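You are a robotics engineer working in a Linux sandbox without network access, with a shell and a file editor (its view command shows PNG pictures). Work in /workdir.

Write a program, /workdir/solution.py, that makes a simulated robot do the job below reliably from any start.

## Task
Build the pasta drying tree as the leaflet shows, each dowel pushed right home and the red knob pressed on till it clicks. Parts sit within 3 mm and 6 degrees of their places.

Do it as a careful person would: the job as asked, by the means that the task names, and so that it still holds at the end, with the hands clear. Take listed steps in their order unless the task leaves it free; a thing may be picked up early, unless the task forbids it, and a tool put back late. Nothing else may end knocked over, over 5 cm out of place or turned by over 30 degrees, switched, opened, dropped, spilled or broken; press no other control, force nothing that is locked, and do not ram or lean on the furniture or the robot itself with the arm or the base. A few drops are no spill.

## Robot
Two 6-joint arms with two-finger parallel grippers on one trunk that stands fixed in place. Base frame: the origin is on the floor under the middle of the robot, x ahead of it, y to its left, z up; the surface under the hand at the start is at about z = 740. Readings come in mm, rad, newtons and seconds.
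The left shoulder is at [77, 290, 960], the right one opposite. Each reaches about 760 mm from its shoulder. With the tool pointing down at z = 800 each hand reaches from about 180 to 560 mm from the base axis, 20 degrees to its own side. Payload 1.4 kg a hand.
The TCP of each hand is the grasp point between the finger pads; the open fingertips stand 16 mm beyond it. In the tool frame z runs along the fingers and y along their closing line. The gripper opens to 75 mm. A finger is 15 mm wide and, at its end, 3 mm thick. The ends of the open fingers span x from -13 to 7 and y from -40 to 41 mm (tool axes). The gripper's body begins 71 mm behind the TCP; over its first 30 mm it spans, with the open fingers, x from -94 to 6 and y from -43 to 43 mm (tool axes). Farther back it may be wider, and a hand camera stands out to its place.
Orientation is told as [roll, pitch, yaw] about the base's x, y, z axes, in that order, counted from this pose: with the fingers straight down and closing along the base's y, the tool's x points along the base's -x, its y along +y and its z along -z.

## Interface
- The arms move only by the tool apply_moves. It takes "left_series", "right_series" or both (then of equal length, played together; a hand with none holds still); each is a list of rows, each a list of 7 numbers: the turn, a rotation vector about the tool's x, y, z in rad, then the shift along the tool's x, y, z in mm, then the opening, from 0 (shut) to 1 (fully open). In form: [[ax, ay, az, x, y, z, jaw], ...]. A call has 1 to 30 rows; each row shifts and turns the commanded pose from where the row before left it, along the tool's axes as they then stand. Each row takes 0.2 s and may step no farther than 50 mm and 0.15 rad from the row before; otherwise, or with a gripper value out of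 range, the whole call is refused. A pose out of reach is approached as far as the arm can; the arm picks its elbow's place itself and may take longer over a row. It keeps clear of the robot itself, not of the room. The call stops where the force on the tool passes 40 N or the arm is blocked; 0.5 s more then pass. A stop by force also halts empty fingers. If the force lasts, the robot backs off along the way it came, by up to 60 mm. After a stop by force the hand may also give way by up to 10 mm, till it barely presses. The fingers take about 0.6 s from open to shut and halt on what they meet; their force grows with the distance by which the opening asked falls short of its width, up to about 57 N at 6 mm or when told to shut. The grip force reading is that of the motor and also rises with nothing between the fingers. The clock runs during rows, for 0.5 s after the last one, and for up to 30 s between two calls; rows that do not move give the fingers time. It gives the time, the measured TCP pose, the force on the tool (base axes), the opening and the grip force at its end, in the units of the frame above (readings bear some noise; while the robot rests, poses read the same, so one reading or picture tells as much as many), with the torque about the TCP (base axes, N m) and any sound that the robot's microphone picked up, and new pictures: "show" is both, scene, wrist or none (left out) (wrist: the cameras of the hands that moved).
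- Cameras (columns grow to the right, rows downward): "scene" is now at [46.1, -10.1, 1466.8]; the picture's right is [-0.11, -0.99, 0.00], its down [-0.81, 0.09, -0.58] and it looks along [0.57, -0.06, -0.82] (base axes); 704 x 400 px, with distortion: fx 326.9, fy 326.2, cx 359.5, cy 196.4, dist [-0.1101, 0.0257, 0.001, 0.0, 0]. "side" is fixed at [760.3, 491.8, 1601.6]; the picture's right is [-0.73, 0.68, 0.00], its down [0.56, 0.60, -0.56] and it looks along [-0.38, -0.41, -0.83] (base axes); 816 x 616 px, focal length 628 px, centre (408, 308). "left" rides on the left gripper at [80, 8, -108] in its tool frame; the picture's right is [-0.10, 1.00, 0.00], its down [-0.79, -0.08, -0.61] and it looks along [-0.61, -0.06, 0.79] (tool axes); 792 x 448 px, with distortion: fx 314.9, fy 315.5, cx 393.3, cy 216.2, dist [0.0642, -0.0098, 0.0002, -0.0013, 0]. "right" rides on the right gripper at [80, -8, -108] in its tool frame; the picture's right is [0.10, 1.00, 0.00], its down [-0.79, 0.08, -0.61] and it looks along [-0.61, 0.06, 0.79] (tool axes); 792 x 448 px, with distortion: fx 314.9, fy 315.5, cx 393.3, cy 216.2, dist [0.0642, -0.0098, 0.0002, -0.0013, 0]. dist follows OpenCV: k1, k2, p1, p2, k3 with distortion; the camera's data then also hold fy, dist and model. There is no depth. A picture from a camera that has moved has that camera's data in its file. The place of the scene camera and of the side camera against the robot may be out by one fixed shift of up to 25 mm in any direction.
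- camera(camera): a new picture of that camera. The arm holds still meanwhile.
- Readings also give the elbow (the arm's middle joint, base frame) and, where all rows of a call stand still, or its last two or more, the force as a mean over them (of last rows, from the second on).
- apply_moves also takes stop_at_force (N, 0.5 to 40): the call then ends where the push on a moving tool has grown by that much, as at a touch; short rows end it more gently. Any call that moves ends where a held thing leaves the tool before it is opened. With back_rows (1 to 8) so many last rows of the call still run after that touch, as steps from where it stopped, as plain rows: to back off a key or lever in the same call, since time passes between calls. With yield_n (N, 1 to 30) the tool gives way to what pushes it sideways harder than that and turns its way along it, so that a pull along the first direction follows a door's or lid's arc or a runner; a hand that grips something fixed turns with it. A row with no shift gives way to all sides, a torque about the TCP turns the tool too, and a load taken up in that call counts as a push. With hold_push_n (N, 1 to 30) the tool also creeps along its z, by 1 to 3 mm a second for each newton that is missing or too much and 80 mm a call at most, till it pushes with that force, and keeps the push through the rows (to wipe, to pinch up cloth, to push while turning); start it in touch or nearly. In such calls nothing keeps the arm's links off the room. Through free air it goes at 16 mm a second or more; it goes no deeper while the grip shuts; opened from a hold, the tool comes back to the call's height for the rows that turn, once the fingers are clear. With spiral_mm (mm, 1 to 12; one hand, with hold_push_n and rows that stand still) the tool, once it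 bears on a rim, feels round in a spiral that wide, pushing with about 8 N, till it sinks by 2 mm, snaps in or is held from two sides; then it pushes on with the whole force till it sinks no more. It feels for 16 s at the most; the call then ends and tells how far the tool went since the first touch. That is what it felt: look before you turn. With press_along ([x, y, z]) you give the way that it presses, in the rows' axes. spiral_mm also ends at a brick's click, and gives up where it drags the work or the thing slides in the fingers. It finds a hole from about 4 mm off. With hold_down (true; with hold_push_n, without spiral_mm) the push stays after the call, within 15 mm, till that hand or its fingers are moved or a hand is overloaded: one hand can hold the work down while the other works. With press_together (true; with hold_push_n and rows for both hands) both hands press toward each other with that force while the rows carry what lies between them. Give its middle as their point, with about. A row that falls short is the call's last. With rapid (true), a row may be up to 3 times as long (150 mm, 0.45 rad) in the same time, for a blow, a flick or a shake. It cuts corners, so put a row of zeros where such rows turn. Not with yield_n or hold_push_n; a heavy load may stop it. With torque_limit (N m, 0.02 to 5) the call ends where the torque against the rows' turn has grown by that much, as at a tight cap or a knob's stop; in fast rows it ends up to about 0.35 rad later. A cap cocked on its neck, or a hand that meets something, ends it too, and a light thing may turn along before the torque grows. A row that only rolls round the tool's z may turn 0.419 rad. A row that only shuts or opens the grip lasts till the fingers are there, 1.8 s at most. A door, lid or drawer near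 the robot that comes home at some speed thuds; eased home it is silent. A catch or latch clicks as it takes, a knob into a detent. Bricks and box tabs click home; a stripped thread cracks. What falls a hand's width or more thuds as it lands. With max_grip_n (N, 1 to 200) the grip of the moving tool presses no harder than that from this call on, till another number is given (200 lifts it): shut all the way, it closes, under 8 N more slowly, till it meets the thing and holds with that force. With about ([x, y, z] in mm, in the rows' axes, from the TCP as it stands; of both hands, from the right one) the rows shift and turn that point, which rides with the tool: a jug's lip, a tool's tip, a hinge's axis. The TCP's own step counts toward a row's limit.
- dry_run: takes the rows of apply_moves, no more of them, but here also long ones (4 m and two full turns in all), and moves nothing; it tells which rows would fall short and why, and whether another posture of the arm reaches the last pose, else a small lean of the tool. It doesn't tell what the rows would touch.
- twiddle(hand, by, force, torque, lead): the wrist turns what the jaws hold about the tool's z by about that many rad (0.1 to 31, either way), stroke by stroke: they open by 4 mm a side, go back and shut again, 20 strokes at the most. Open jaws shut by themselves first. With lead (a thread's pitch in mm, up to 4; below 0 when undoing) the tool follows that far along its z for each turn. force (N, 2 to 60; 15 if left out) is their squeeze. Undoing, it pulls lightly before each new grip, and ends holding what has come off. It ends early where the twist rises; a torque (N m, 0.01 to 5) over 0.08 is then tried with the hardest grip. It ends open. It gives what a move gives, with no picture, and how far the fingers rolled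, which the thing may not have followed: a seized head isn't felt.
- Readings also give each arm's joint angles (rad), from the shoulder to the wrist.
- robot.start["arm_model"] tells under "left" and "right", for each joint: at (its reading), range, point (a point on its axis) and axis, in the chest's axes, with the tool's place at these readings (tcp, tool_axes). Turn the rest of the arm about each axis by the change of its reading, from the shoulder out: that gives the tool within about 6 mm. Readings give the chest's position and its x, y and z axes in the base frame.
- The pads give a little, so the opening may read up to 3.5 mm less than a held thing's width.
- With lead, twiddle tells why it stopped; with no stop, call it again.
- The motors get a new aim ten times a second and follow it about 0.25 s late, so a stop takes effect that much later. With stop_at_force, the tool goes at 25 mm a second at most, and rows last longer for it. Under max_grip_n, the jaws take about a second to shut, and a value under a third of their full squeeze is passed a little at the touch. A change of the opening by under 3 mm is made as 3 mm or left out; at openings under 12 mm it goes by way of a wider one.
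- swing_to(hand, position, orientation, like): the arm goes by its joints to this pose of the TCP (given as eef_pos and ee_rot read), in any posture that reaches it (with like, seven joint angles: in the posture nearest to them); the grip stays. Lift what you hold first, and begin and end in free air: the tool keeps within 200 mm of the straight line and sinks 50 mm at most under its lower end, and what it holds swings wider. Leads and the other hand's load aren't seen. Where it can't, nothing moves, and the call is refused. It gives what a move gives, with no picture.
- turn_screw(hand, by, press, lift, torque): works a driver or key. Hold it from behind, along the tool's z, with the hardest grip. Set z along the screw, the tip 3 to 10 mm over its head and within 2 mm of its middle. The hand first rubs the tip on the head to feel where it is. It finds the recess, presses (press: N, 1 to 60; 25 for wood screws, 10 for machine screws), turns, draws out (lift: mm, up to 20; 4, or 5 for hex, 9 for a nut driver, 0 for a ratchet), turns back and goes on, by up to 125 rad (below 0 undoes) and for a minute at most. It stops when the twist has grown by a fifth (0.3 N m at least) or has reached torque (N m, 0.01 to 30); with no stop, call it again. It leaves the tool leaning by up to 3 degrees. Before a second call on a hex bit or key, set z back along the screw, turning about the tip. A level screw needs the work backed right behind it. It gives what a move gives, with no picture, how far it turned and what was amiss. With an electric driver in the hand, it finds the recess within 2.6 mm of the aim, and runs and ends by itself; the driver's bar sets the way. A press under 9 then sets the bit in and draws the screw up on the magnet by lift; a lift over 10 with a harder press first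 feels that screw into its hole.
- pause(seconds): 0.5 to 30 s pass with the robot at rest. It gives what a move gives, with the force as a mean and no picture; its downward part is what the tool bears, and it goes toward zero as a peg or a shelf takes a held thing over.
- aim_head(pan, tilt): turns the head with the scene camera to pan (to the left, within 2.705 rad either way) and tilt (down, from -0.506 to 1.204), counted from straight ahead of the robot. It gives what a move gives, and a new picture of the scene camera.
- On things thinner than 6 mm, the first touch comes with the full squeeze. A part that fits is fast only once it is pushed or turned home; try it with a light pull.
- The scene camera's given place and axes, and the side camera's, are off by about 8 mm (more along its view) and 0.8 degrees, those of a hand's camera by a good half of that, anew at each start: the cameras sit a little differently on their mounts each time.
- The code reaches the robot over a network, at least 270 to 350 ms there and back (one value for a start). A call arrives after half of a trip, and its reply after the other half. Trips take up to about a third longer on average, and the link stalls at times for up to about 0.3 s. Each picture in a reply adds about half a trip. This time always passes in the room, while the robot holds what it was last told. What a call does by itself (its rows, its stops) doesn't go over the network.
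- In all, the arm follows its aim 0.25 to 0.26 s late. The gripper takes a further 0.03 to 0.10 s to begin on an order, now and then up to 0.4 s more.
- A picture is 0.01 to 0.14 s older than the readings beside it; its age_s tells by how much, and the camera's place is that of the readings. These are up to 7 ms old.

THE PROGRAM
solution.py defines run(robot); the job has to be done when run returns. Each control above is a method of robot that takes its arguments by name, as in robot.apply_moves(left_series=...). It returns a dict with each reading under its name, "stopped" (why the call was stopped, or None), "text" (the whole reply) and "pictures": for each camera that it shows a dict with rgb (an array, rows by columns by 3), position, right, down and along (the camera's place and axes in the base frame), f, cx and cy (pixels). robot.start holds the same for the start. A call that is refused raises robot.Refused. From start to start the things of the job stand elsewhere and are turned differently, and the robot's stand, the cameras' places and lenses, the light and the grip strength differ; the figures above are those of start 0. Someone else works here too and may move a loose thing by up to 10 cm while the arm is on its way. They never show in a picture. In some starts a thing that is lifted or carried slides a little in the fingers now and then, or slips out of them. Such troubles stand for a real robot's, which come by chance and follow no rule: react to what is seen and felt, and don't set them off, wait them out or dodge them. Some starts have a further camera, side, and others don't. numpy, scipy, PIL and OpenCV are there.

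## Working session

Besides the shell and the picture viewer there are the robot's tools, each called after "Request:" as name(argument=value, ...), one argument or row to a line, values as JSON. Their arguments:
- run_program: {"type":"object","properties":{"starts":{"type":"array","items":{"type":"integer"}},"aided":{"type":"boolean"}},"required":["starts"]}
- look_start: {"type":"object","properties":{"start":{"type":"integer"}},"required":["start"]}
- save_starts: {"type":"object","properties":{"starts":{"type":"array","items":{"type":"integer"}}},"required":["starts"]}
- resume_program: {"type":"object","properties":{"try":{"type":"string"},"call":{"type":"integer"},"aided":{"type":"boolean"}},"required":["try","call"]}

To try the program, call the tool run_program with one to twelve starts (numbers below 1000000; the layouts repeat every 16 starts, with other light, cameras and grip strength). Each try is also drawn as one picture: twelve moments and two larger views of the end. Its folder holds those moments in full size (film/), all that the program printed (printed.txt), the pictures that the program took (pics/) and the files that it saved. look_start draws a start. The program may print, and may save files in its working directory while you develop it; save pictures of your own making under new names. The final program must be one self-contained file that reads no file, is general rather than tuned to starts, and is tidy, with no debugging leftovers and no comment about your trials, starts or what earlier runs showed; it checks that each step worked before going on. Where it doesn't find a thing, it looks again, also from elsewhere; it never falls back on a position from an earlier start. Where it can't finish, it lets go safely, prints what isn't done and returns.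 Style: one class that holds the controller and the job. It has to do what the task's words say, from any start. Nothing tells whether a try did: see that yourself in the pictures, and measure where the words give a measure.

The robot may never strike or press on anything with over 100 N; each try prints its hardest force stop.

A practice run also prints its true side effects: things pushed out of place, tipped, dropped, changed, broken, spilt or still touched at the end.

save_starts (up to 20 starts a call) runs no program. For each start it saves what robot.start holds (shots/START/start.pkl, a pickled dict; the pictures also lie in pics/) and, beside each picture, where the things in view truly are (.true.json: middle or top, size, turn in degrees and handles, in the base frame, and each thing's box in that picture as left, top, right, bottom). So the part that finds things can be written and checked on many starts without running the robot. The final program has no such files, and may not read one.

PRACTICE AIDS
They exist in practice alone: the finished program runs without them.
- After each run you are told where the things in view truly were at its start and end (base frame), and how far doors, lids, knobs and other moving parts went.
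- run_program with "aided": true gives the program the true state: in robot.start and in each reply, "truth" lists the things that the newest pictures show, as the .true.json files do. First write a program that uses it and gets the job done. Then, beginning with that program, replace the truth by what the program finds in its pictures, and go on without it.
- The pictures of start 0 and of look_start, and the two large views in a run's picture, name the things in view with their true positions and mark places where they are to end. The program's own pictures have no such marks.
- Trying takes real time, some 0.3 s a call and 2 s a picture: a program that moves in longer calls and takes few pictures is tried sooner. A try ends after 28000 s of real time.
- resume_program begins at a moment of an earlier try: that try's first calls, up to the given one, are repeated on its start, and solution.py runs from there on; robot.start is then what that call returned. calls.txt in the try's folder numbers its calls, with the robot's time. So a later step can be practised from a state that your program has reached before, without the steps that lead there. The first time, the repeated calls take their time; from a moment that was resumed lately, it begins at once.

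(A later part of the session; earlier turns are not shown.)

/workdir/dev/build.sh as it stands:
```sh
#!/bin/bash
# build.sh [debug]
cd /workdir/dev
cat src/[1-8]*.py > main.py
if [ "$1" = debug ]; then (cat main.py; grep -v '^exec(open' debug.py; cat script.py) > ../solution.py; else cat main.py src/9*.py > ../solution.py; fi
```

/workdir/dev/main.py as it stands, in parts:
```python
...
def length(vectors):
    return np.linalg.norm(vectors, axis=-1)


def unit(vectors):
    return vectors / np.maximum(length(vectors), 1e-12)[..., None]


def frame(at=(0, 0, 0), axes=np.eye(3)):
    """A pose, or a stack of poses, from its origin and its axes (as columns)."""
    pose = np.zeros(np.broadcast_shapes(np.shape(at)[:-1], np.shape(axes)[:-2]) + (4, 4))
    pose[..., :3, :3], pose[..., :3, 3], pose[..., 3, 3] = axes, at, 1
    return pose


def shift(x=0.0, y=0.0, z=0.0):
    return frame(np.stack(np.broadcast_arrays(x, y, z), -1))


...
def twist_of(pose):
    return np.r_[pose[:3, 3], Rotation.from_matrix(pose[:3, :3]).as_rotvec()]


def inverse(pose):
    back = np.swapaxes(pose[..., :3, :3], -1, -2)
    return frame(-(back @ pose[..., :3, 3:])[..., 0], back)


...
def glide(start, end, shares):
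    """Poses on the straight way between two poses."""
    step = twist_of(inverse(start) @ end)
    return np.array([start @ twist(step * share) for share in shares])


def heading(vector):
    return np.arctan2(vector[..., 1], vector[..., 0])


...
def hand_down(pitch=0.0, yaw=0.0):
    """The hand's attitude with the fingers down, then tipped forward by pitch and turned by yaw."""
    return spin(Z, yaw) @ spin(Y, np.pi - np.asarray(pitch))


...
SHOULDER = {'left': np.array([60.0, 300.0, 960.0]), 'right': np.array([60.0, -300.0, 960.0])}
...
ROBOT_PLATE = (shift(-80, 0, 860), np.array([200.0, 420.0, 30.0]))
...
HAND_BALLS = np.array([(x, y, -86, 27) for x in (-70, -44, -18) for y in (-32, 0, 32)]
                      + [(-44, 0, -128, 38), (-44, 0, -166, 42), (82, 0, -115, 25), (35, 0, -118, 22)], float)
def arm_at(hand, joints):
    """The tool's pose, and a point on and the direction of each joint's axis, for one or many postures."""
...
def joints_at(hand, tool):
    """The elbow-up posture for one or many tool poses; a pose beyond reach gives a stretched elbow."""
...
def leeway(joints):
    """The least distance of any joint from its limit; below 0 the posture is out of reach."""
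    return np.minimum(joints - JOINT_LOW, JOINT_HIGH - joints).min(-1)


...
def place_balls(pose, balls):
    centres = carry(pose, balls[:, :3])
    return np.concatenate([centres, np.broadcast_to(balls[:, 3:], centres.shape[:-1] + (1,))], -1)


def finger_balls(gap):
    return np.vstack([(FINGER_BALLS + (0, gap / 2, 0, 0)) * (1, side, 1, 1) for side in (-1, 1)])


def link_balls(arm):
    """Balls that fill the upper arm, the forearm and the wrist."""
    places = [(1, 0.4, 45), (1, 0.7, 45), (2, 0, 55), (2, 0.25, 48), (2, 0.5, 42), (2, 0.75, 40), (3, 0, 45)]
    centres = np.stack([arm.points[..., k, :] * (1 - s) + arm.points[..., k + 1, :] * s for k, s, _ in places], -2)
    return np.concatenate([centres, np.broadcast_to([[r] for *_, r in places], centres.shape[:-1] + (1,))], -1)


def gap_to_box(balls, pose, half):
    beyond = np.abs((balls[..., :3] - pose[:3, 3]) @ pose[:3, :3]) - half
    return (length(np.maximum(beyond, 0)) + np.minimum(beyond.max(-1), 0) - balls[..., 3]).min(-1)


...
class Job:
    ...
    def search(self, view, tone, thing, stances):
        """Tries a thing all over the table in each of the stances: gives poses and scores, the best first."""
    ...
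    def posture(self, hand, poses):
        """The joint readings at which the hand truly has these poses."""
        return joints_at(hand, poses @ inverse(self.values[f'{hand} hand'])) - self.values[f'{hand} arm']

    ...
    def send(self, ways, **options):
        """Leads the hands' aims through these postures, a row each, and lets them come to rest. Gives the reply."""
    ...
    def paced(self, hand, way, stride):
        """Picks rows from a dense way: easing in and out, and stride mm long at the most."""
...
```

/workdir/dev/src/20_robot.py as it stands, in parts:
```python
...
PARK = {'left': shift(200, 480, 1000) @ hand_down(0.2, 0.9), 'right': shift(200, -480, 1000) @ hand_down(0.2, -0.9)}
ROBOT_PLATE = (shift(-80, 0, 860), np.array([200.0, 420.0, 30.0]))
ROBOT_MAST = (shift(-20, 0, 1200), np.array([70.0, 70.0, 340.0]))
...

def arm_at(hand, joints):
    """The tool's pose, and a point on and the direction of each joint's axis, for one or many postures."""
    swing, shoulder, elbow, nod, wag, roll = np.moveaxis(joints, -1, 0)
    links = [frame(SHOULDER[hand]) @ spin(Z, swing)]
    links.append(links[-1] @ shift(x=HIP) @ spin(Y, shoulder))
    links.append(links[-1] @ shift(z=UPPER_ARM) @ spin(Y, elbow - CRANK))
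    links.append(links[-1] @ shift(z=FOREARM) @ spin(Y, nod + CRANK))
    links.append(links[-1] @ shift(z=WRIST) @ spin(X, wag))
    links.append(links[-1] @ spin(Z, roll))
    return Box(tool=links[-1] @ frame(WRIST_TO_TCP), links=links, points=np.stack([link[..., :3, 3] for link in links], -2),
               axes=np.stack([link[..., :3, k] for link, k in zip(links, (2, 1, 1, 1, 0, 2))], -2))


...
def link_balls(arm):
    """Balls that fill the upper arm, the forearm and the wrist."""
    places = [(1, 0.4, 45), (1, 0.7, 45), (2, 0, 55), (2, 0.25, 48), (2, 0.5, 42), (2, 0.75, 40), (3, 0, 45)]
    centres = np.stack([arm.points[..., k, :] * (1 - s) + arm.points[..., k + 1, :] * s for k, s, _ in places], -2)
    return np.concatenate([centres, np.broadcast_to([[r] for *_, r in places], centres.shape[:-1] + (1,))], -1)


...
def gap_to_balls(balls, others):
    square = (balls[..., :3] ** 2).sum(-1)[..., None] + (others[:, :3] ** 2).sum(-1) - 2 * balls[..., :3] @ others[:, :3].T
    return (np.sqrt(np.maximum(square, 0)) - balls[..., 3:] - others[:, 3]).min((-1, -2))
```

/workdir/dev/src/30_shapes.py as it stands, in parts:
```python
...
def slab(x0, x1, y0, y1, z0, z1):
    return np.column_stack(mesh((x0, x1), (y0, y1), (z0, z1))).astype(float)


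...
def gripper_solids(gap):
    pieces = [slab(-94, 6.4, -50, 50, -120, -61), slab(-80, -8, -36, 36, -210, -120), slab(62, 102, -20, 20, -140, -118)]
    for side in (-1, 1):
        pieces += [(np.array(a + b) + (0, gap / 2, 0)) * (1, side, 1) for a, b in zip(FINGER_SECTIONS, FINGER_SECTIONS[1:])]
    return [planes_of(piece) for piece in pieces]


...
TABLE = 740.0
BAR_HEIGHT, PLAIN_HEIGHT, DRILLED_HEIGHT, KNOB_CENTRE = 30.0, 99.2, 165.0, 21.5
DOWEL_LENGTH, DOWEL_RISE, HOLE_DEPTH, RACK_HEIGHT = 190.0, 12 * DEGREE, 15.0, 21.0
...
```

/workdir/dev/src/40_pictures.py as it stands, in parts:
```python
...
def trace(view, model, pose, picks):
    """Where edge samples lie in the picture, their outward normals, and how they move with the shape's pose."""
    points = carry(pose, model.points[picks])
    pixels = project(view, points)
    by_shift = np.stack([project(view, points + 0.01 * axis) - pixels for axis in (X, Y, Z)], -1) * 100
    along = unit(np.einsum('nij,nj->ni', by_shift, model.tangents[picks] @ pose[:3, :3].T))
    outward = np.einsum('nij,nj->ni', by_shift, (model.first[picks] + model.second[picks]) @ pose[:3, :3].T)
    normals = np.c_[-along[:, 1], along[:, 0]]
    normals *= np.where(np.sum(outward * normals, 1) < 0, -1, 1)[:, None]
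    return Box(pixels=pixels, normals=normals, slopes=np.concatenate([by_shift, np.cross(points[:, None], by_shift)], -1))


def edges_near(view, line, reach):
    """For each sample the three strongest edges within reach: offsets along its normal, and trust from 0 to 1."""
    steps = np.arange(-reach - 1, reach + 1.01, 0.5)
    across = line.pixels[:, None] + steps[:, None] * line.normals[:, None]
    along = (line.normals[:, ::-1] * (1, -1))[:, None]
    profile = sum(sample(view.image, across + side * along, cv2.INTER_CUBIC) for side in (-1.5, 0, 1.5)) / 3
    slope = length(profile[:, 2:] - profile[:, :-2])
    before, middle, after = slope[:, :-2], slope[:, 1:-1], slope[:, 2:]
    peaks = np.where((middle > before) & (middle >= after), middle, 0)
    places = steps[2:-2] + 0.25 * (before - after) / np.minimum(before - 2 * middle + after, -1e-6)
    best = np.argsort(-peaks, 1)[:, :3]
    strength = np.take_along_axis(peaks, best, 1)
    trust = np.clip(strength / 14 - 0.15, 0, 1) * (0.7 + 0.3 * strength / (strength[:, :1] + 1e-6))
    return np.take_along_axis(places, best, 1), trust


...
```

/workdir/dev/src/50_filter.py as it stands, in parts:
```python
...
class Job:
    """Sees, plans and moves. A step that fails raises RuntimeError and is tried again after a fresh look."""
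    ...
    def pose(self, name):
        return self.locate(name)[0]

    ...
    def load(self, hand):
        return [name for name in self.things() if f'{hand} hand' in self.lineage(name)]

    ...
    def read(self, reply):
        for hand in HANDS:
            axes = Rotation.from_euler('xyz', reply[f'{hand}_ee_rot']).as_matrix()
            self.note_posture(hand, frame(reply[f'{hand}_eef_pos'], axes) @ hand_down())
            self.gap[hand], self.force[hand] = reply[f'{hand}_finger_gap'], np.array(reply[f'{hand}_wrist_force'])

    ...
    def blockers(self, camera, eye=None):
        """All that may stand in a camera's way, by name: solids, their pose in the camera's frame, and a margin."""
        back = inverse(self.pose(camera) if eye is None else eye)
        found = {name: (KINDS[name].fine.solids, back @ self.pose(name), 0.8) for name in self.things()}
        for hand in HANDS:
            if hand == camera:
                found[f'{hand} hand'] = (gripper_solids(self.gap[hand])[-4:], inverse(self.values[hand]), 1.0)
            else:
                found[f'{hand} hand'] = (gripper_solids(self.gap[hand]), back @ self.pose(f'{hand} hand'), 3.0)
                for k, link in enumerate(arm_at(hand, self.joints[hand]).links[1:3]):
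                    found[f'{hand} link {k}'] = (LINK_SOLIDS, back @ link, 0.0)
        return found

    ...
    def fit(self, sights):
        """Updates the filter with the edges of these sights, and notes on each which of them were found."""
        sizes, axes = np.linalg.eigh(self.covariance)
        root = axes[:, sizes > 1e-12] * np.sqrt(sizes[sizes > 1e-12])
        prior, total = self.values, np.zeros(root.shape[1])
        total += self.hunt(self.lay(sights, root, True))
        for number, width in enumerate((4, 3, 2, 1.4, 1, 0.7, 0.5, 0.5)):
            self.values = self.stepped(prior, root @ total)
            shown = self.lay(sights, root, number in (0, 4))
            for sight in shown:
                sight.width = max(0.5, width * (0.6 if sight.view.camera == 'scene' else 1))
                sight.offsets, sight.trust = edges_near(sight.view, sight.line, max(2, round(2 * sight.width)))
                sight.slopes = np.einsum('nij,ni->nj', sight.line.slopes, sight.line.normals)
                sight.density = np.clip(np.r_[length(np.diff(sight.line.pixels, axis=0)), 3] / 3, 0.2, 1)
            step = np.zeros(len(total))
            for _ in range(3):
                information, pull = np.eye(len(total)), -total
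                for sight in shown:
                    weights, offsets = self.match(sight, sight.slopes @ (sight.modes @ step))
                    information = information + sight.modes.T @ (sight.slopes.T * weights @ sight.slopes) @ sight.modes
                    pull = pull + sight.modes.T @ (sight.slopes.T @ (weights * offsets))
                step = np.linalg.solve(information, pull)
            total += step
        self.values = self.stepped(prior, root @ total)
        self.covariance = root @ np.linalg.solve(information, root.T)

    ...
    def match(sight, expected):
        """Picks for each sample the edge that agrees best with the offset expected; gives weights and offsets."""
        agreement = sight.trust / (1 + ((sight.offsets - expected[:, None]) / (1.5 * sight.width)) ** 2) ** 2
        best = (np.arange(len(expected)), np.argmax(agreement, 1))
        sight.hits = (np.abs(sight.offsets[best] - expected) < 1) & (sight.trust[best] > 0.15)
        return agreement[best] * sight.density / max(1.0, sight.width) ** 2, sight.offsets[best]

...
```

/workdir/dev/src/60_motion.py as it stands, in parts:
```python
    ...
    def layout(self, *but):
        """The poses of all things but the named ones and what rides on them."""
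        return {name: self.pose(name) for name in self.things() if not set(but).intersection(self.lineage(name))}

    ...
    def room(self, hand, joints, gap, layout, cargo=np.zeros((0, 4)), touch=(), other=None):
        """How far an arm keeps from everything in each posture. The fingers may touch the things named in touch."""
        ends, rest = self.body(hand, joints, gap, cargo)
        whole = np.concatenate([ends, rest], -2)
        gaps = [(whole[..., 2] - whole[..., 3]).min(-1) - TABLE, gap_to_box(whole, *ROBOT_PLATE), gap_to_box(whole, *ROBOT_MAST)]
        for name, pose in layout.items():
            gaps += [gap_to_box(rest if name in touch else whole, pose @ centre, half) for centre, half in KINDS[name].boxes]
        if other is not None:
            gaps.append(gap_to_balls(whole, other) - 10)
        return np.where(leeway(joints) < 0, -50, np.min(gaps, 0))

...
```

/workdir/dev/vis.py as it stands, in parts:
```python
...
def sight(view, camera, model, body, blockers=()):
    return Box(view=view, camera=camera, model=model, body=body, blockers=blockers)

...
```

View /tmp/m.png

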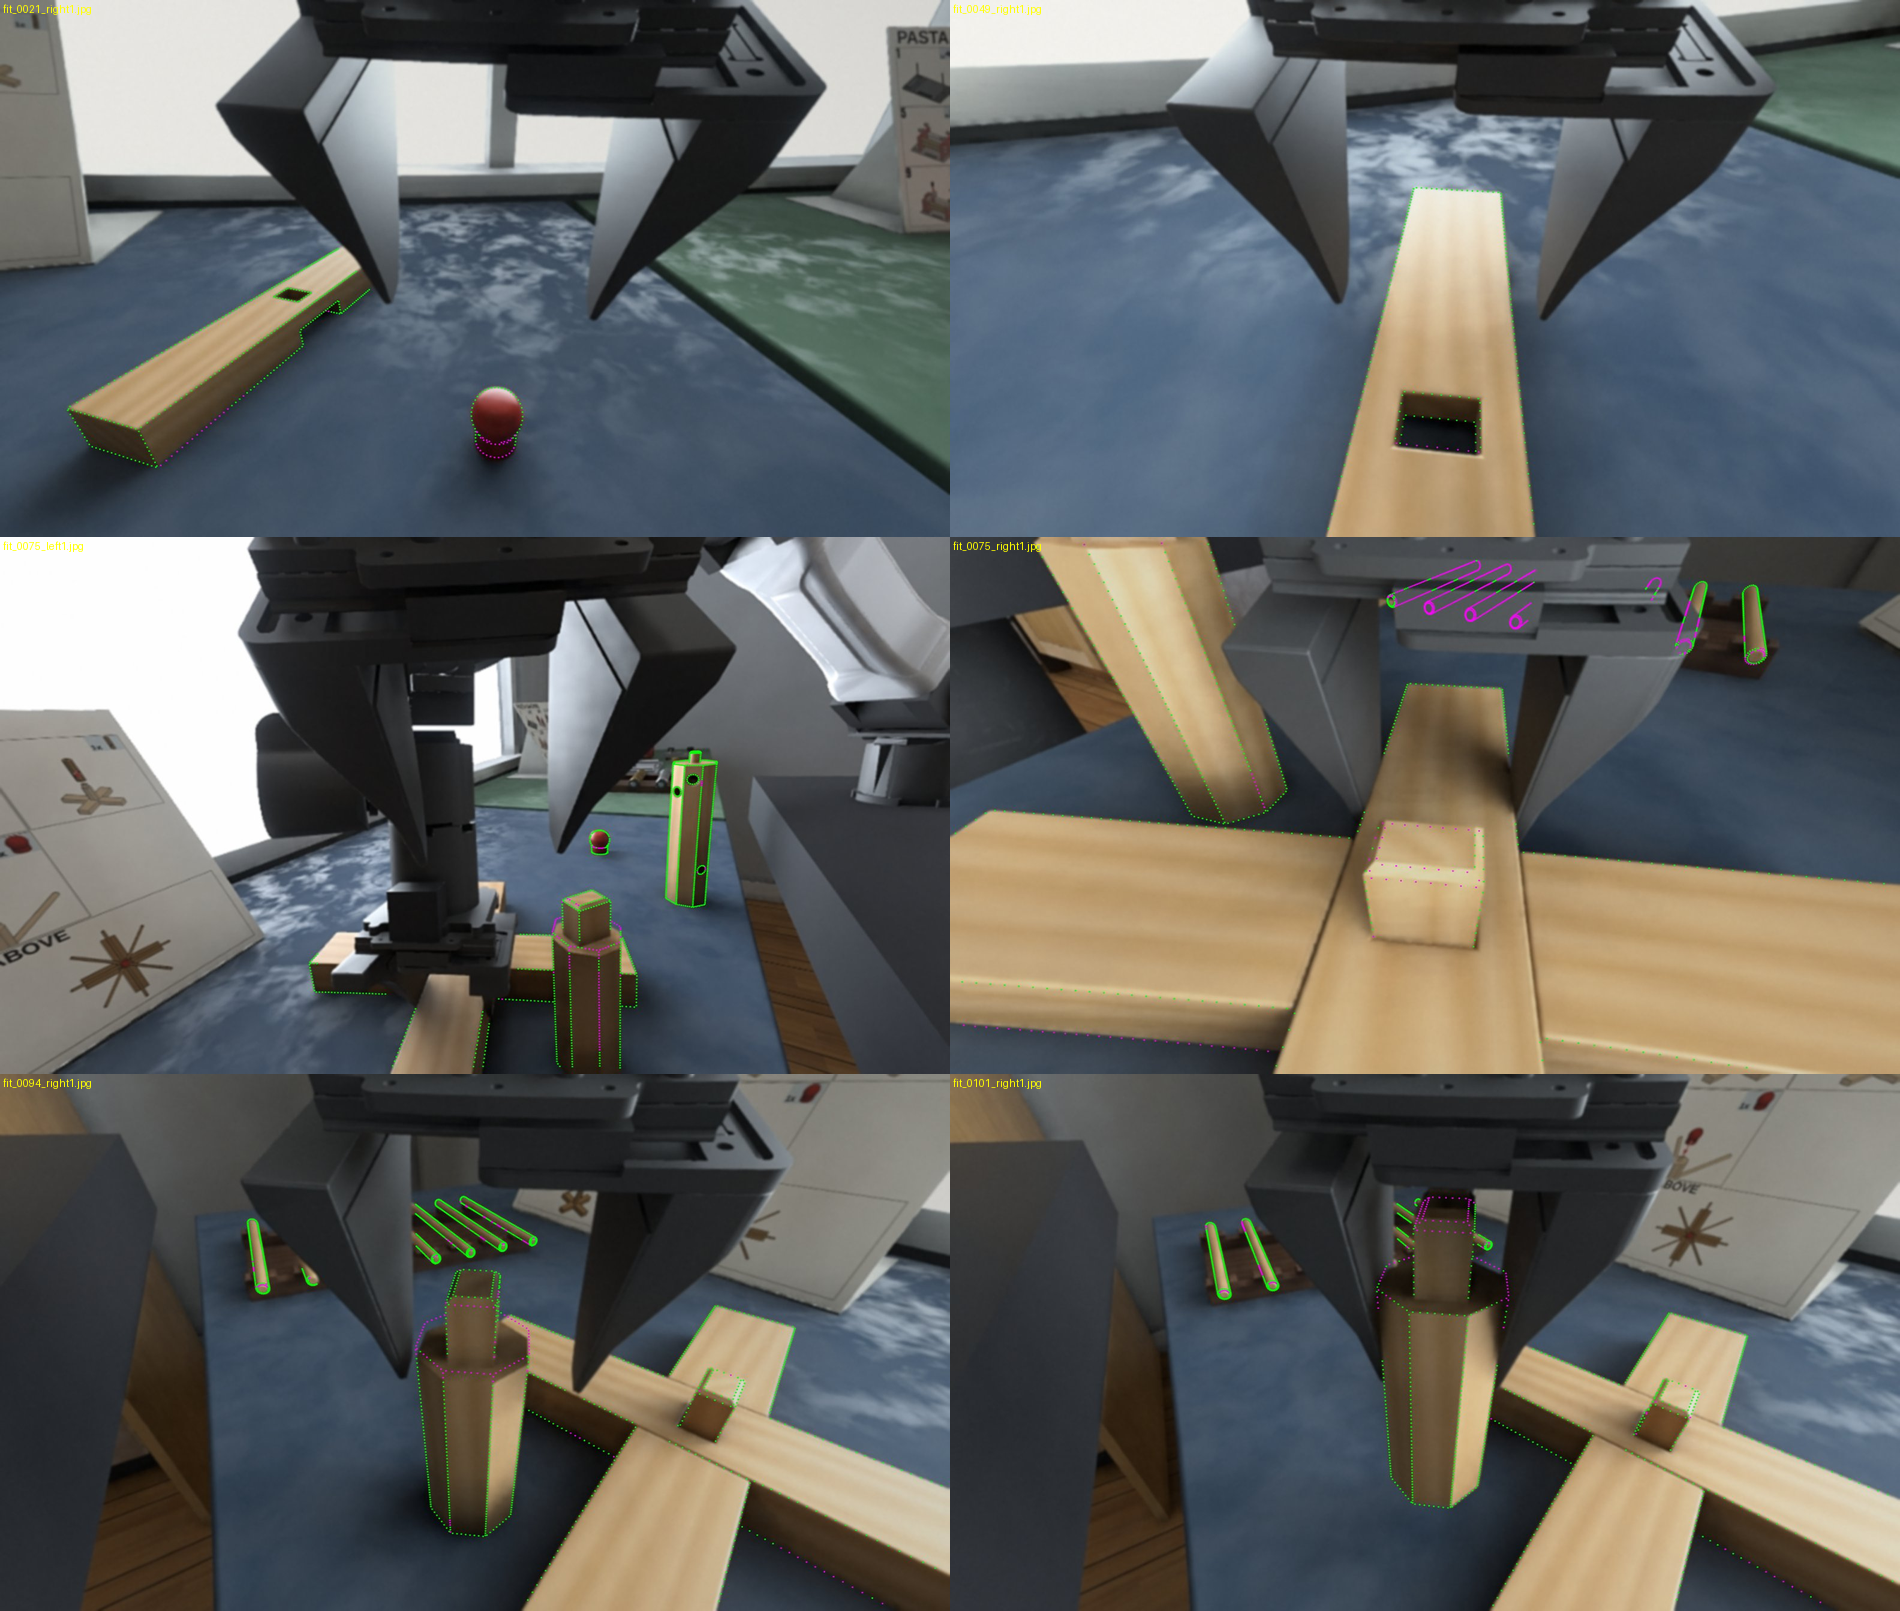

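```bash
cd /workdir/runs/009_start7; python3 - <<'E'
import cv2,numpy as np
def c(f,x0,y0,x1,y1,s):
    im=cv2.imread(f); k=1/0.6
    im=im[int(y0*k):int(y1*k),int(x0*k):int(x1*k)]
    im=(255*(im/255.)**0.7).astype(np.uint8)
    return cv2.resize(im,(620,700),interpolation=cv2.INTER_CUBIC)
cv2.imwrite('/tmp/m.png',np.hstack([c('fit_0094_right1.jpg',400,180,545,345,4),c('fit_0101_right1.jpg',410,100,570,280,4),c('fit_0075_left1.jpg',540,340,635,445,4)]))
E
```

```text
(no output)
```

View /tmp/m.png

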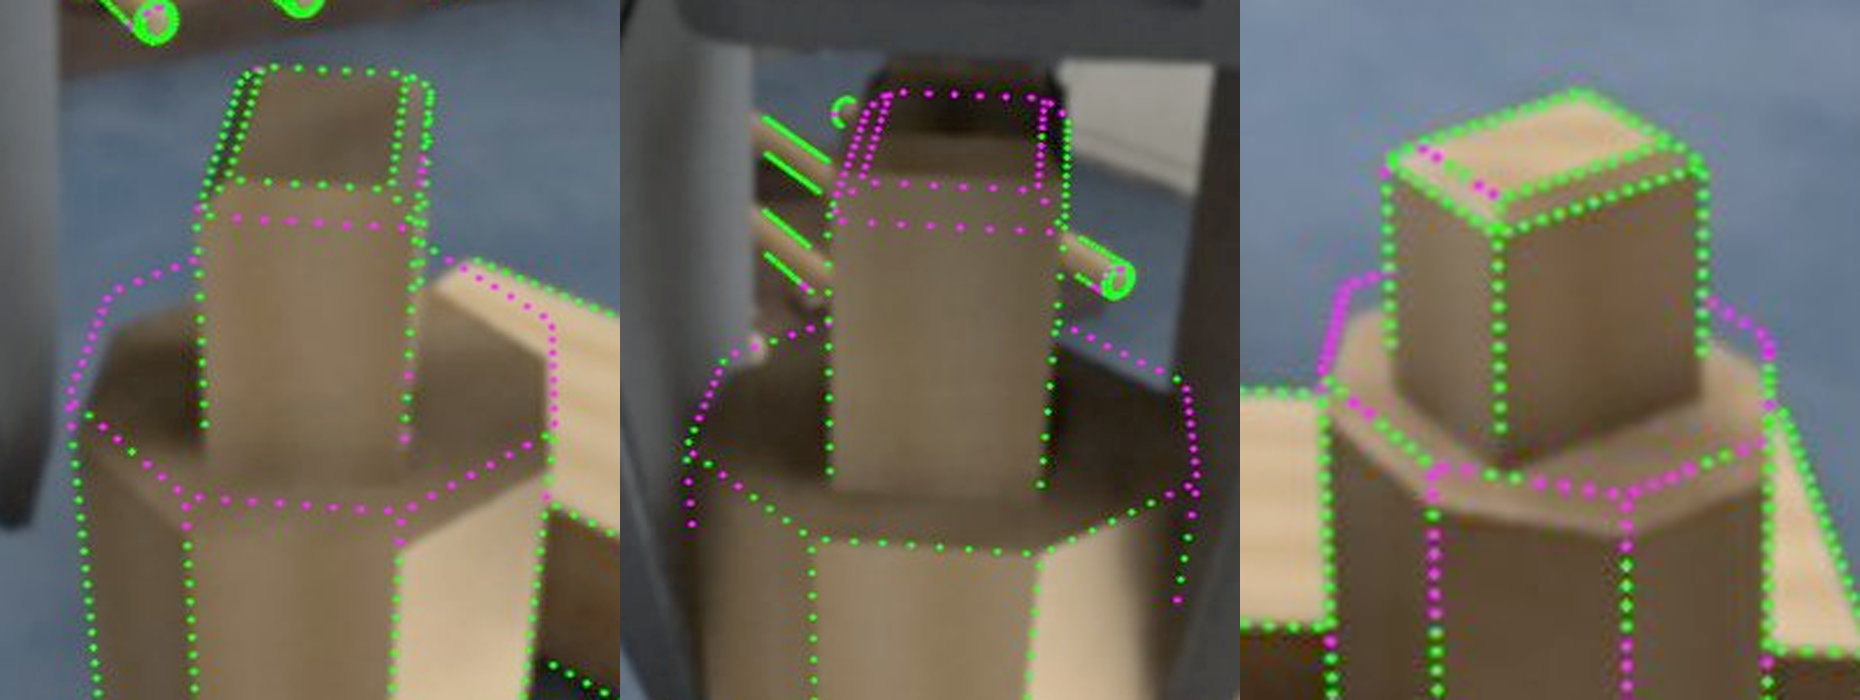

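```bash
cd /workdir/dev/src; python3 - <<'E'
s=open('30_shapes.py').read()
s=s.replace("30.0, 99.2, 165.0","30.0, 95.0, 165.0").replace("121.3","121")
s=s.replace("slab(-19, 19, -19, 19, 0, 105), slab(-12, 12, -8, 8, 105, 121)","slab(-19, 19, -19, 19, 0, 102), slab(-12, 12, -8, 8, 102, 121)")
s=s.replace("""    pieces = [slab(-94, 6.4, -50, 50, -120, -61), slab(-80, -8, -36, 36, -210, -120), slab(62, 102, -20, 20, -140, -118)]""",
"""    pieces = [slab(62, 102, -20, 20, -140, -90), slab(-80, -8, -36, 36, -210, -120), slab(-94, 6.4, -50, 50, -120, -61)]""")
open('30_shapes.py','w').write(s)
s=open('40_pictures.py').read()
s=s.replace("""    strength = np.take_along_axis(peaks, best, 1)
""","""    strength = np.take_along_axis(peaks, best, 1) * np.clip(110 / (profile.mean((1, 2)) + 25), 0.9, 2.2)[:, None]
""")
s=s.replace("    return Box(pixels=pixels, normals=normals,","    return Box(pixels=pixels, normals=normals, scale=view.focal[0] / points[:, 2],\n              ")
open('40_pictures.py','w').write(s)
s=open('50_filter.py').read()
s=s.replace("gripper_solids(self.gap[hand])[-4:]","gripper_solids(self.gap[hand])[2:]")
s=s.replace("""        sight.hits = (np.abs(sight.offsets[best] - expected) < 1) & (sight.trust[best] > 0.15)""","""        sight.hits = (np.abs(sight.offsets[best] - expected) < np.clip(0.7 * sight.line.scale, 1, 2.5)) & (sight.trust[best] > 0.15)""")
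s=s.replace("max(2, round(2 * sight.width))","max(3, round(2 * sight.width))")
open('50_filter.py','w').write(s)
E
cd ..; cp script.py script_mount.py; cat > script.py <<'E'
KEEP = False
def run(robot):
    import re
    j = Job(robot); out = []; rnd = np.random.default_rng(0)
    def rows(poses):
        return [[*s[3:], *s[:3], 1.0] for s in (twist_of(p).tolist() for p in inverse(poses[:-1]) @ poses[1:])]
    def probe(tag, start, end):
        now = arm_at('right', j.joints['right']).tool
        poses = np.array([now, *glide(start, end, np.linspace(0, 1, 29))])
        try: text = robot.dry_run(right_series=rows(poses))['text']
        except robot.Refused as e: text = 'REFUSED ' + str(e)
        out.append((tag, poses, text, dict(j.joints)))
    for k in range(110):
        at = np.array([rnd.uniform(300, 380), rnd.uniform(-450, 0), rnd.uniform(770, 1080)])
        A = hand_down(rnd.uniform(-0.2, 1.0), heading(at - SHOULDER['right']) + rnd.uniform(-1.2, 1.2))
        if leeway(joints_at('right', frame(at) @ A)) > 0.05: probe('body', frame(at) @ A, frame(at - (230, 0, 0)) @ A)
    j.send({'left': j.paced('left', j.posture('left', glide(j.pose('left hand'), shift(340, 70, 1000) @ hand_down(0.55, -0.75), np.linspace(0, 1, 10))), 30)})
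    for k in range(60):
        at = np.array([430 + rnd.uniform(-40, 40), -100, rnd.uniform(950, 1050)])
        A = hand_down(rnd.uniform(0.3, 1.1), rnd.uniform(0.3, 1.3))
        if leeway(joints_at('right', frame(at) @ A)) > 0.05: probe('arm', frame(at) @ A, frame(at + (-130, 190, 0)) @ A)
    pickle.dump(out, open('probe.pkl', 'wb'))
E
./build.sh debug
```

```text
(no output)
```

Request:
run_program(
  starts=[7],
  aided=true,
)

```text
start 7: the program ran to its end; ended at 67 s after 153 calls; force stops 0; side effects: none; picture: runs/010_start7/film.png
truly, at the start (base frame, mm): pegged foot bar middle [445.0, 172.0, 768.0], turned -161.0 degrees; cross bar middle [511.0, -222.0, 755.0], turned -117.0 degrees; plain post middle [289.0, 24.0, 800.0], turned -126.0 degrees; drilled post middle [236.0, -247.0, 828.0], turned -137.0 degrees; dowel middle [233.0, 371.0, 761.0], turned -94.0 degrees; dowel middle [272.0, 368.0, 761.0], turned -94.0 degrees; dowel middle [312.0, 366.0, 761.0], turned -94.0 degrees; dowel middle [352.0, 363.0, 761.0], turned -94.0 degrees; dowel middle [392.0, 360.0, 761.0], turned -94.0 degrees; dowel middle [432.0, 358.0, 761.0], turned -94.0 degrees; dowel middle [472.0, 355.0, 761.0], turned -94.0 degrees; dowel middle [512.0, 353.0, 761.0], turned -94.0 degrees; top knob middle [360.0, -371.0, 758.0], turned 38.0 degrees; dowel rest middle [372.0, 362.0, 751.0], turned -94.0 degrees
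truly, at the end (base frame, mm): pegged foot bar middle [445.0, 172.0, 768.0], turned -161.0 degrees; cross bar middle [511.0, -222.0, 755.0], turned -117.0 degrees; plain post middle [289.0, 24.0, 800.0], turned -126.0 degrees; drilled post middle [236.0, -247.0, 828.0], turned -137.0 degrees; dowel middle [233.0, 371.0, 761.0], turned -94.0 degrees; dowel middle [272.0, 368.0, 761.0], turned -94.0 degrees; dowel middle [312.0, 366.0, 761.0], turned -94.0 degrees; dowel middle [352.0, 363.0, 761.0], turned -94.0 degrees; dowel middle [392.0, 360.0, 761.0], turned -94.0 degrees; dowel middle [432.0, 358.0, 761.0], turned -94.0 degrees; dowel middle [472.0, 355.0, 761.0], turned -94.0 degrees; dowel middle [512.0, 353.0, 761.0], turned -94.0 degrees; top knob middle [360.0, -371.0, 758.0], turned 38.0 degrees; dowel rest middle [372.0, 362.0, 751.0], turned -94.0 degrees
```

```bash
cd /workdir/runs/; cd $(ls -d 0* | tail -1); pwd; python3 - <<'E'
import pickle
P=pickle.load(open('probe.pkl','rb'))
print(len(P))
for p in P[:3]+P[-3:]: print(p[0],p[2][:420].replace('\n',' // '))
E
```

```text
/workdir/runs/010_start7
152
body right hand would fall short: row 20, 21, 22, 23, 24, 25, 26, 27, 28, 29 (row 20: the arm would meet the robot's body; short by 5.0 mm and 0.0 rad; no clear posture reaches the last pose from here)
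body every row is in reach
body every row is in reach
arm right hand would fall short: row 16, 17, 18, 19, 20, 21, 22, 23, 24, 25, 26, 27, 28, 29 (row 16: the arm would meet the other arm; short by 4.0 mm and 0.0 rad; no clear posture reaches the last pose from here; it does with the tool turned by [0.209, -0.122, 0.105] rad about the base axes)
arm right hand would fall short: row 18, 19, 20, 21, 22, 23, 24, 25, 26, 27, 28, 29 (row 18: the arm would meet the other arm; short by 8.0 mm and 0.0 rad; no clear posture reaches the last pose from here; it does with the tool turned by [0.332, -0.401, 0.0] rad about the base axes)
arm right hand would fall short: row 17, 18, 19, 20, 21, 22, 23, 24, 25, 26, 27, 28, 29 (row 17: the arm would meet the other arm; short by 6.0 mm and 0.0 rad; no clear posture reaches the last pose from here; it does with the tool turned by [0.454, -0.14, 0.227] rad about the base axes)
```

```bash
cd /workdir/dev; cat > t4.py <<'E'
from main import *
import pickle,re
np.set_printoptions(precision=0,suppress=True,linewidth=200)
P=pickle.load(open('/workdir/runs/010_start7/probe.pkl','rb'))
def balls(h,q):
    a=arm_at(h,q); return np.vstack([place_balls(a.tool,np.vstack([finger_balls(75),HAND_BALLS])),link_balls(a)])
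B=[];A=[];free=[]
for tag,poses,text,J in P:
    m=re.search(r'\(row (\d+): ([^;]*); short by ([\d.]+) mm',text)
    if not m:
        free.append(balls('right',joints_at('right',poses[-1]))); continue
    k=int(m[1])
    if k<3 or 'meet' not in m[2]: continue
    p=poses[k].copy(); p[:3,3]-=unit(poses[k,:3,3]-poses[k-1,:3,3])*float(m[3])
    q=joints_at('right',p); b=balls('right',q)
    if 'body' in m[2]: B.append((b,q,p))
    else:
        o=balls('left',J['left']); d=length(b[:,None,:3]-o[:,:3])-b[:,3:]-o[:,3]; i,k=np.unravel_index(d.argmin(),d.shape); A.append((round(d.min()),int(i),int(k)))
print(sorted(A))
rows=[]
for b,q,p in B:
    g=np.array([gap_to_box(x[None],*ROBOT_PLATE) for x in b]); h=np.array([gap_to_box(x[None],shift(60,-300,940),np.array([45,45,60])) for x in b[:29]])
    up=length(b[:29,None,:3]-b[29:31,:3])-b[:29,3:]-b[29:31,3]
    rows.append((round(p[2,3]),round(g.min()),int(g.argmin()),*b[g.argmin()][:3].round().astype(int).tolist(),'base',round(h.min()),int(h.argmin()),'upper',round(up.min()),round(float(q[2]),1)))
for r in sorted(rows): print(*r)
print(sorted(round(gap_to_box(b,*ROBOT_PLATE)) for b in free))
E
python3 t4.py
```

```text
[(-47, 17, 16), (-45, 17, 22), (-44, 21, 22), (-42, 17, 19), (-41, 18, 19), (-39, 18, 16), (-38, 18, 16), (-37, 17, 19), (-35, 18, 16), (-35, 20, 6), (-35, 21, 7), (-34, 18, 16), (-34, 18, 16), (-33, 17, 16), (-32, 15, 19), (-32, 24, 5), (-31, 15, 17), (-30, 21, 7), (-29, 17, 22), (-28, 24, 16), (-26, 18, 16), (-25, 15, 17), (-25, 15, 19), (-25, 16, 16), (-25, 21, 16), (-24, 15, 22), (-24, 21, 16), (-23, 18, 16), (-22, 13, 19), (-20, 13, 22), (-20, 21, 16), (-20, 24, 17), (-18, 18, 16), (-16, 18, 17), (-16, 18, 20), (-16, 21, 17), (-15, 18, 16), (-15, 18, 16), (-11, 24, 16), (-10, 18, 17), (-10, 21, 16), (-8, 18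, 18), (-7, 18, 17), (-7, 21, 16), (-7, 24, 5), (-7, 24, 5), (-7, 24, 5), (-6, 24, 5), (-6, 24, 5)]
775 46 15 182 -43 840 base 171 26 upper 171 2.5
782 37 27 182 -254 824 base 70 27 upper 125 2.8
783 13 27 152 -365 911 base 26 27 upper 106 2.6
789 48 27 193 -170 829 base 92 26 upper 119 2.7
790 46 27 188 6 810 base 235 22 upper 207 2.1
792 45 14 181 -17 844 base 133 27 upper 186 2.3
793 11 27 142 -431 916 base 69 27 upper 116 2.6
797 -34 27 106 -156 881 base 74 27 upper 139 2.6
797 45 14 181 -71 844 base 109 27 upper 149 2.6
798 44 27 189 -279 860 base 62 27 upper 124 2.7
799 15 27 134 -50 928 base 182 27 upper 151 1.9
805 9 27 154 -121 892 base 69 6 upper 111 2.6
806 -19 27 117 -426 880 base 55 28 upper 100 2.8
809 43 27 187 17 825 base 239 22 upper 209 2.1
812 40 27 185 -295 852 base 60 27 upper 122 2.8
813 44 14 180 -83 861 base 99 27 upper 144 2.6
814 28 27 126 -205 942 base 29 27 upper 76 2.4
814 38 27 183 -389 862 base 67 27 upper 126 2.7
821 28 27 173 -202 868 base 62 27 upper 127 2.7
831 20 28 114 -456 913 base 58 24 upper 103 2.7
840 44 27 108 -70 959 base 160 27 upper 142 2.0
842 -22 27 123 -331 877 base -7 27 upper 89 2.9
857 28 14 160 -111 909 base 82 27 upper 101 2.2
859 46 12 180 -203 892 base 4 27 upper 54 2.5
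868 25 13 156 23 904 base 182 27 upper 151 1.8
870 -4 27 89 -221 911 base 9 27 upper 98 2.8
879 37 27 134 -350 950 base 4 27 upper 84 2.6
890 34 27 142 -267 945 base 12 27 upper 91 2.6
915 23 27 116 -343 938 base -14 27 upper 87 2.7
918 25 0 146 -262 905 base 22 6 upper 73 2.4
918 64 1 180 -451 915 base -16 27 upper 41 2.4
922 4 27 100 -360 919 base -11 28 upper 55 2.7
927 41 27 86 -145 956 base 5 22 upper 55 2.5
927 42 8 159 -272 916 base -8 28 upper 48 2.6
929 22 8 115 -231 916 base 16 27 upper -11 2.4
932 26 8 52 -213 920 base 29 27 upper -19 2.4
934 37 8 148 -161 921 base 2 27 upper 16 2.4
934 49 27 129 -231 963 base 9 27 upper 94 2.6
939 81 27 96 -341 996 base -29 27 upper 41 2.5
948 46 8 141 -318 935 base 8 14 upper 58 2.4
953 50 0 137 -403 942 base -18 27 upper 49 2.5
954 62 0 162 -342 942 base 25 27 upper -8 2.4
963 57 8 129 -319 951 base 16 12 upper 49 2.3
978 72 0 125 -404 966 base 18 10 upper 23 2.2
984 77 27 113 -246 992 base -13 27 upper 73 2.5
[-17, -8, -2, 2, 9, 11, 22, 31, 34, 36, 49, 58, 64, 66, 67, 72, 73, 79, 83, 84, 86, 90, 111, 115, 122, 124, 125, 126, 126, 128, 128, 129]
```

```bash
cd /workdir/dev; cat >> t4.py <<'E'
print('----')
bb=np.array([b for b,_,_ in B]); res=[]
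for fx in range(140,175,5):
  for top in range(860,905,5):
    for r in (45,55,65):
      for ht in (980,1010,1040):
        g=gap_to_box(bb,shift(fx-200,0,top-25),np.array([200,420,25])); h=gap_to_box(bb[:,:29],shift(60,-300,ht-100),np.array([r,r,100]))
        up=(length(bb[:,:29,None,:3]-bb[:,None,29:31,:3])-bb[:,:29,3:]-bb[:,None,29:31,3]).min((1,2))
        m=np.minimum(np.minimum(g,h),up); res.append((np.std(m)+0.3*abs(m.max()),fx,top,r,ht,np.sort(m)))
res.sort(key=lambda r:r[0])
for r in res[:3]: print(r[1:5],r[5])
E
python3 t4.py | sed -n '/----/,$p'
```

```text
----
(170, 865, 65, 1010) [-39. -38. -36. -34. -33. -31. -27. -23. -21. -20. -19. -19. -16. -16. -13. -12. -12. -12. -11. -10.  -9.  -9.  -9.  -8.  -8.  -8.  -8.  -8.  -7.  -7.  -6.  -6.  -6.  -5.  -5.  -4.  -4.  -2.  -2.
  -2.  -2.  -2.  -2.  -2.   2.]
(170, 875, 65, 1010) [-39. -38. -36. -34. -33. -31. -27. -23. -22. -20. -19. -19. -19. -18. -16. -16. -13. -13. -12. -12. -12. -11. -10. -10. -10.  -8.  -8.  -8.  -8.  -8.  -6.  -6.  -6.  -5.  -5.  -4.  -4.  -2.  -2.
  -2.  -2.  -1.  -1.  -1.   2.]
(170, 870, 65, 1010) [-39. -38. -36. -34. -33. -31. -27. -23. -22. -20. -19. -19. -16. -16. -14. -14. -13. -12. -12. -12. -11. -11. -10. -10.  -8.  -8.  -8.  -8.  -7.  -6.  -6.  -6.  -5.  -5.  -5.  -4.  -4.  -3.  -2.
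  -2.  -2.  -1.  -1.  -1.   2.]
```

```bash
cd /workdir/dev/src; python3 - <<'E'
s=open('20_robot.py').read()
s=s.replace("ROBOT_PLATE = (shift(-80, 0, 860), np.array([200.0, 420.0, 30.0]))","ROBOT_PLATE = (shift(-32, 0, 845), np.array([200.0, 430.0, 35.0]))\nARM_FOOT = np.array([62.0, 62.0, 60.0])")
open('20_robot.py','w').write(s)
s=open('60_motion.py').read()
s=s.replace("""        for name, pose in layout.items():
            gaps +=""","""        gaps.append(gap_to_box(whole[..., :-LINK_COUNT, :], frame(SHOULDER[hand]), ARM_FOOT))
        for name, pose in layout.items():
            gaps +=""").replace("LINK_COUNT","len(LINK_BALLS)")
s=s.replace("gap_to_balls(whole, other) - 10","gap_to_balls(whole, other)")
open('60_motion.py','w').write(s)
s=open('20_robot.py').read()
s=s.replace("    places = [(1, 0.4, 45), (1, 0.7, 45), (2, 0, 55), (2, 0.25, 48), (2, 0.5, 42), (2, 0.75, 40), (3, 0, 45)]\n","").replace("in places]","in LINK_BALLS]")
s=s.replace("""

def arm_at""","""# Balls along the arm: after which joint, how far towards the next, and the radius.
LINK_BALLS = ((1, 0.4, 45), (1, 0.7, 45), (2, 0, 55), (2, 0.25, 48), (2, 0.5, 42), (2, 0.75, 40), (3, 0, 45))


def arm_at""",1)
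open('20_robot.py','w').write(s)
E
cd ..; cp script_mount.py script.py; ./build.sh debug; cat > last.sh <<'E'
#!/bin/bash
# last.sh [from-call] [grep -v pattern]: notes of the newest run
cd /workdir/runs; d=$(ls -d [0-9]* | tail -1); echo $d
awk -v f=${1:-0} '{n=substr($1,2)+0; if (substr($1,1,1)!="[" || n>=f) print}' $d/notes.txt | grep -Ev "${2:-^$}" | sed -E 's/ d[0-9]=([4-9][0-9]|100)//g' | cut -c1-220
E
chmod +x last.sh
```

```text
(no output)
```

Request:
run_program(
  starts=[7],
  aided=true,
)

```text
start 7: the program ran to its end; ended at 319 s after 176 calls; force stops 0; side effects: dt head is still touched; picture: runs/011_start7/film.png
truly, at the start (base frame, mm): pegged foot bar middle [445.0, 172.0, 768.0], turned -161.0 degrees; cross bar middle [511.0, -222.0, 755.0], turned -117.0 degrees; plain post middle [289.0, 24.0, 800.0], turned -126.0 degrees; drilled post middle [236.0, -247.0, 828.0], turned -137.0 degrees; dowel middle [233.0, 371.0, 761.0], turned -94.0 degrees; dowel middle [272.0, 368.0, 761.0], turned -94.0 degrees; dowel middle [312.0, 366.0, 761.0], turned -94.0 degrees; dowel middle [352.0, 363.0, 761.0], turned -94.0 degrees; dowel middle [392.0, 360.0, 761.0], turned -94.0 degrees; dowel middle [432.0, 358.0, 761.0], turned -94.0 degrees; dowel middle [472.0, 355.0, 761.0], turned -94.0 degrees; dowel middle [512.0, 353.0, 761.0], turned -94.0 degrees; top knob middle [360.0, -371.0, 758.0], turned 38.0 degrees; dowel rest middle [372.0, 362.0, 751.0], turned -94.0 degrees
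truly, at the end (base frame, mm): pegged foot bar middle [405.0, -14.0, 768.0], turned -159.0 degrees; cross bar middle [405.0, -14.0, 755.0], turned 20.0 degrees; plain post middle [405.0, -14.0, 830.0], turned -159.0 degrees; drilled post middle [399.0, -14.0, 988.0], turned -159.0 degrees; dowel middle [233.0, 371.0, 761.0], turned -94.0 degrees; dowel middle [272.0, 368.0, 761.0], turned -94.0 degrees; dowel middle [312.0, 366.0, 761.0], turned -94.0 degrees; dowel middle [352.0, 363.0, 761.0], turned -94.0 degrees; dowel middle [392.0, 360.0, 761.0], turned -94.0 degrees; dowel middle [432.0, 358.0, 761.0], turned -94.0 degrees; dowel middle [472.0, 355.0, 761.0], turned -94.0 degrees; dowel middle [512.0, 353.0, 761.0], turned -94.0 degrees; top knob middle [360.0, -371.0, 758.0], turned 38.0 degrees
Traceback (most recent call last):
  File "solution.py", line 1324, in run
    mount(j, 'drilled', 'plain', [shift(z=PLAIN_HEIGHT), shift(z=PLAIN_HEIGHT) @ FLIP], 22)
    ~~~~~^^^^^^^^^^^^^^^^^^^^^^^^^^^^^^^^^^^^^^^^^^^^^^^^^^^^^^^^^^^^^^^^^^^^^^^^^^^^^^^^^^
  File "solution.py", line 1290, in mount
    j.confirm(name, *HANDS)
    ~~~~~~~~~^^^^^^^^^^^^^^
  File "solution.py", line 1120, in confirm
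    raise RuntimeError(f'the {KINDS[name].label} is not where it was')
RuntimeError: the drilled post is not where it was
```

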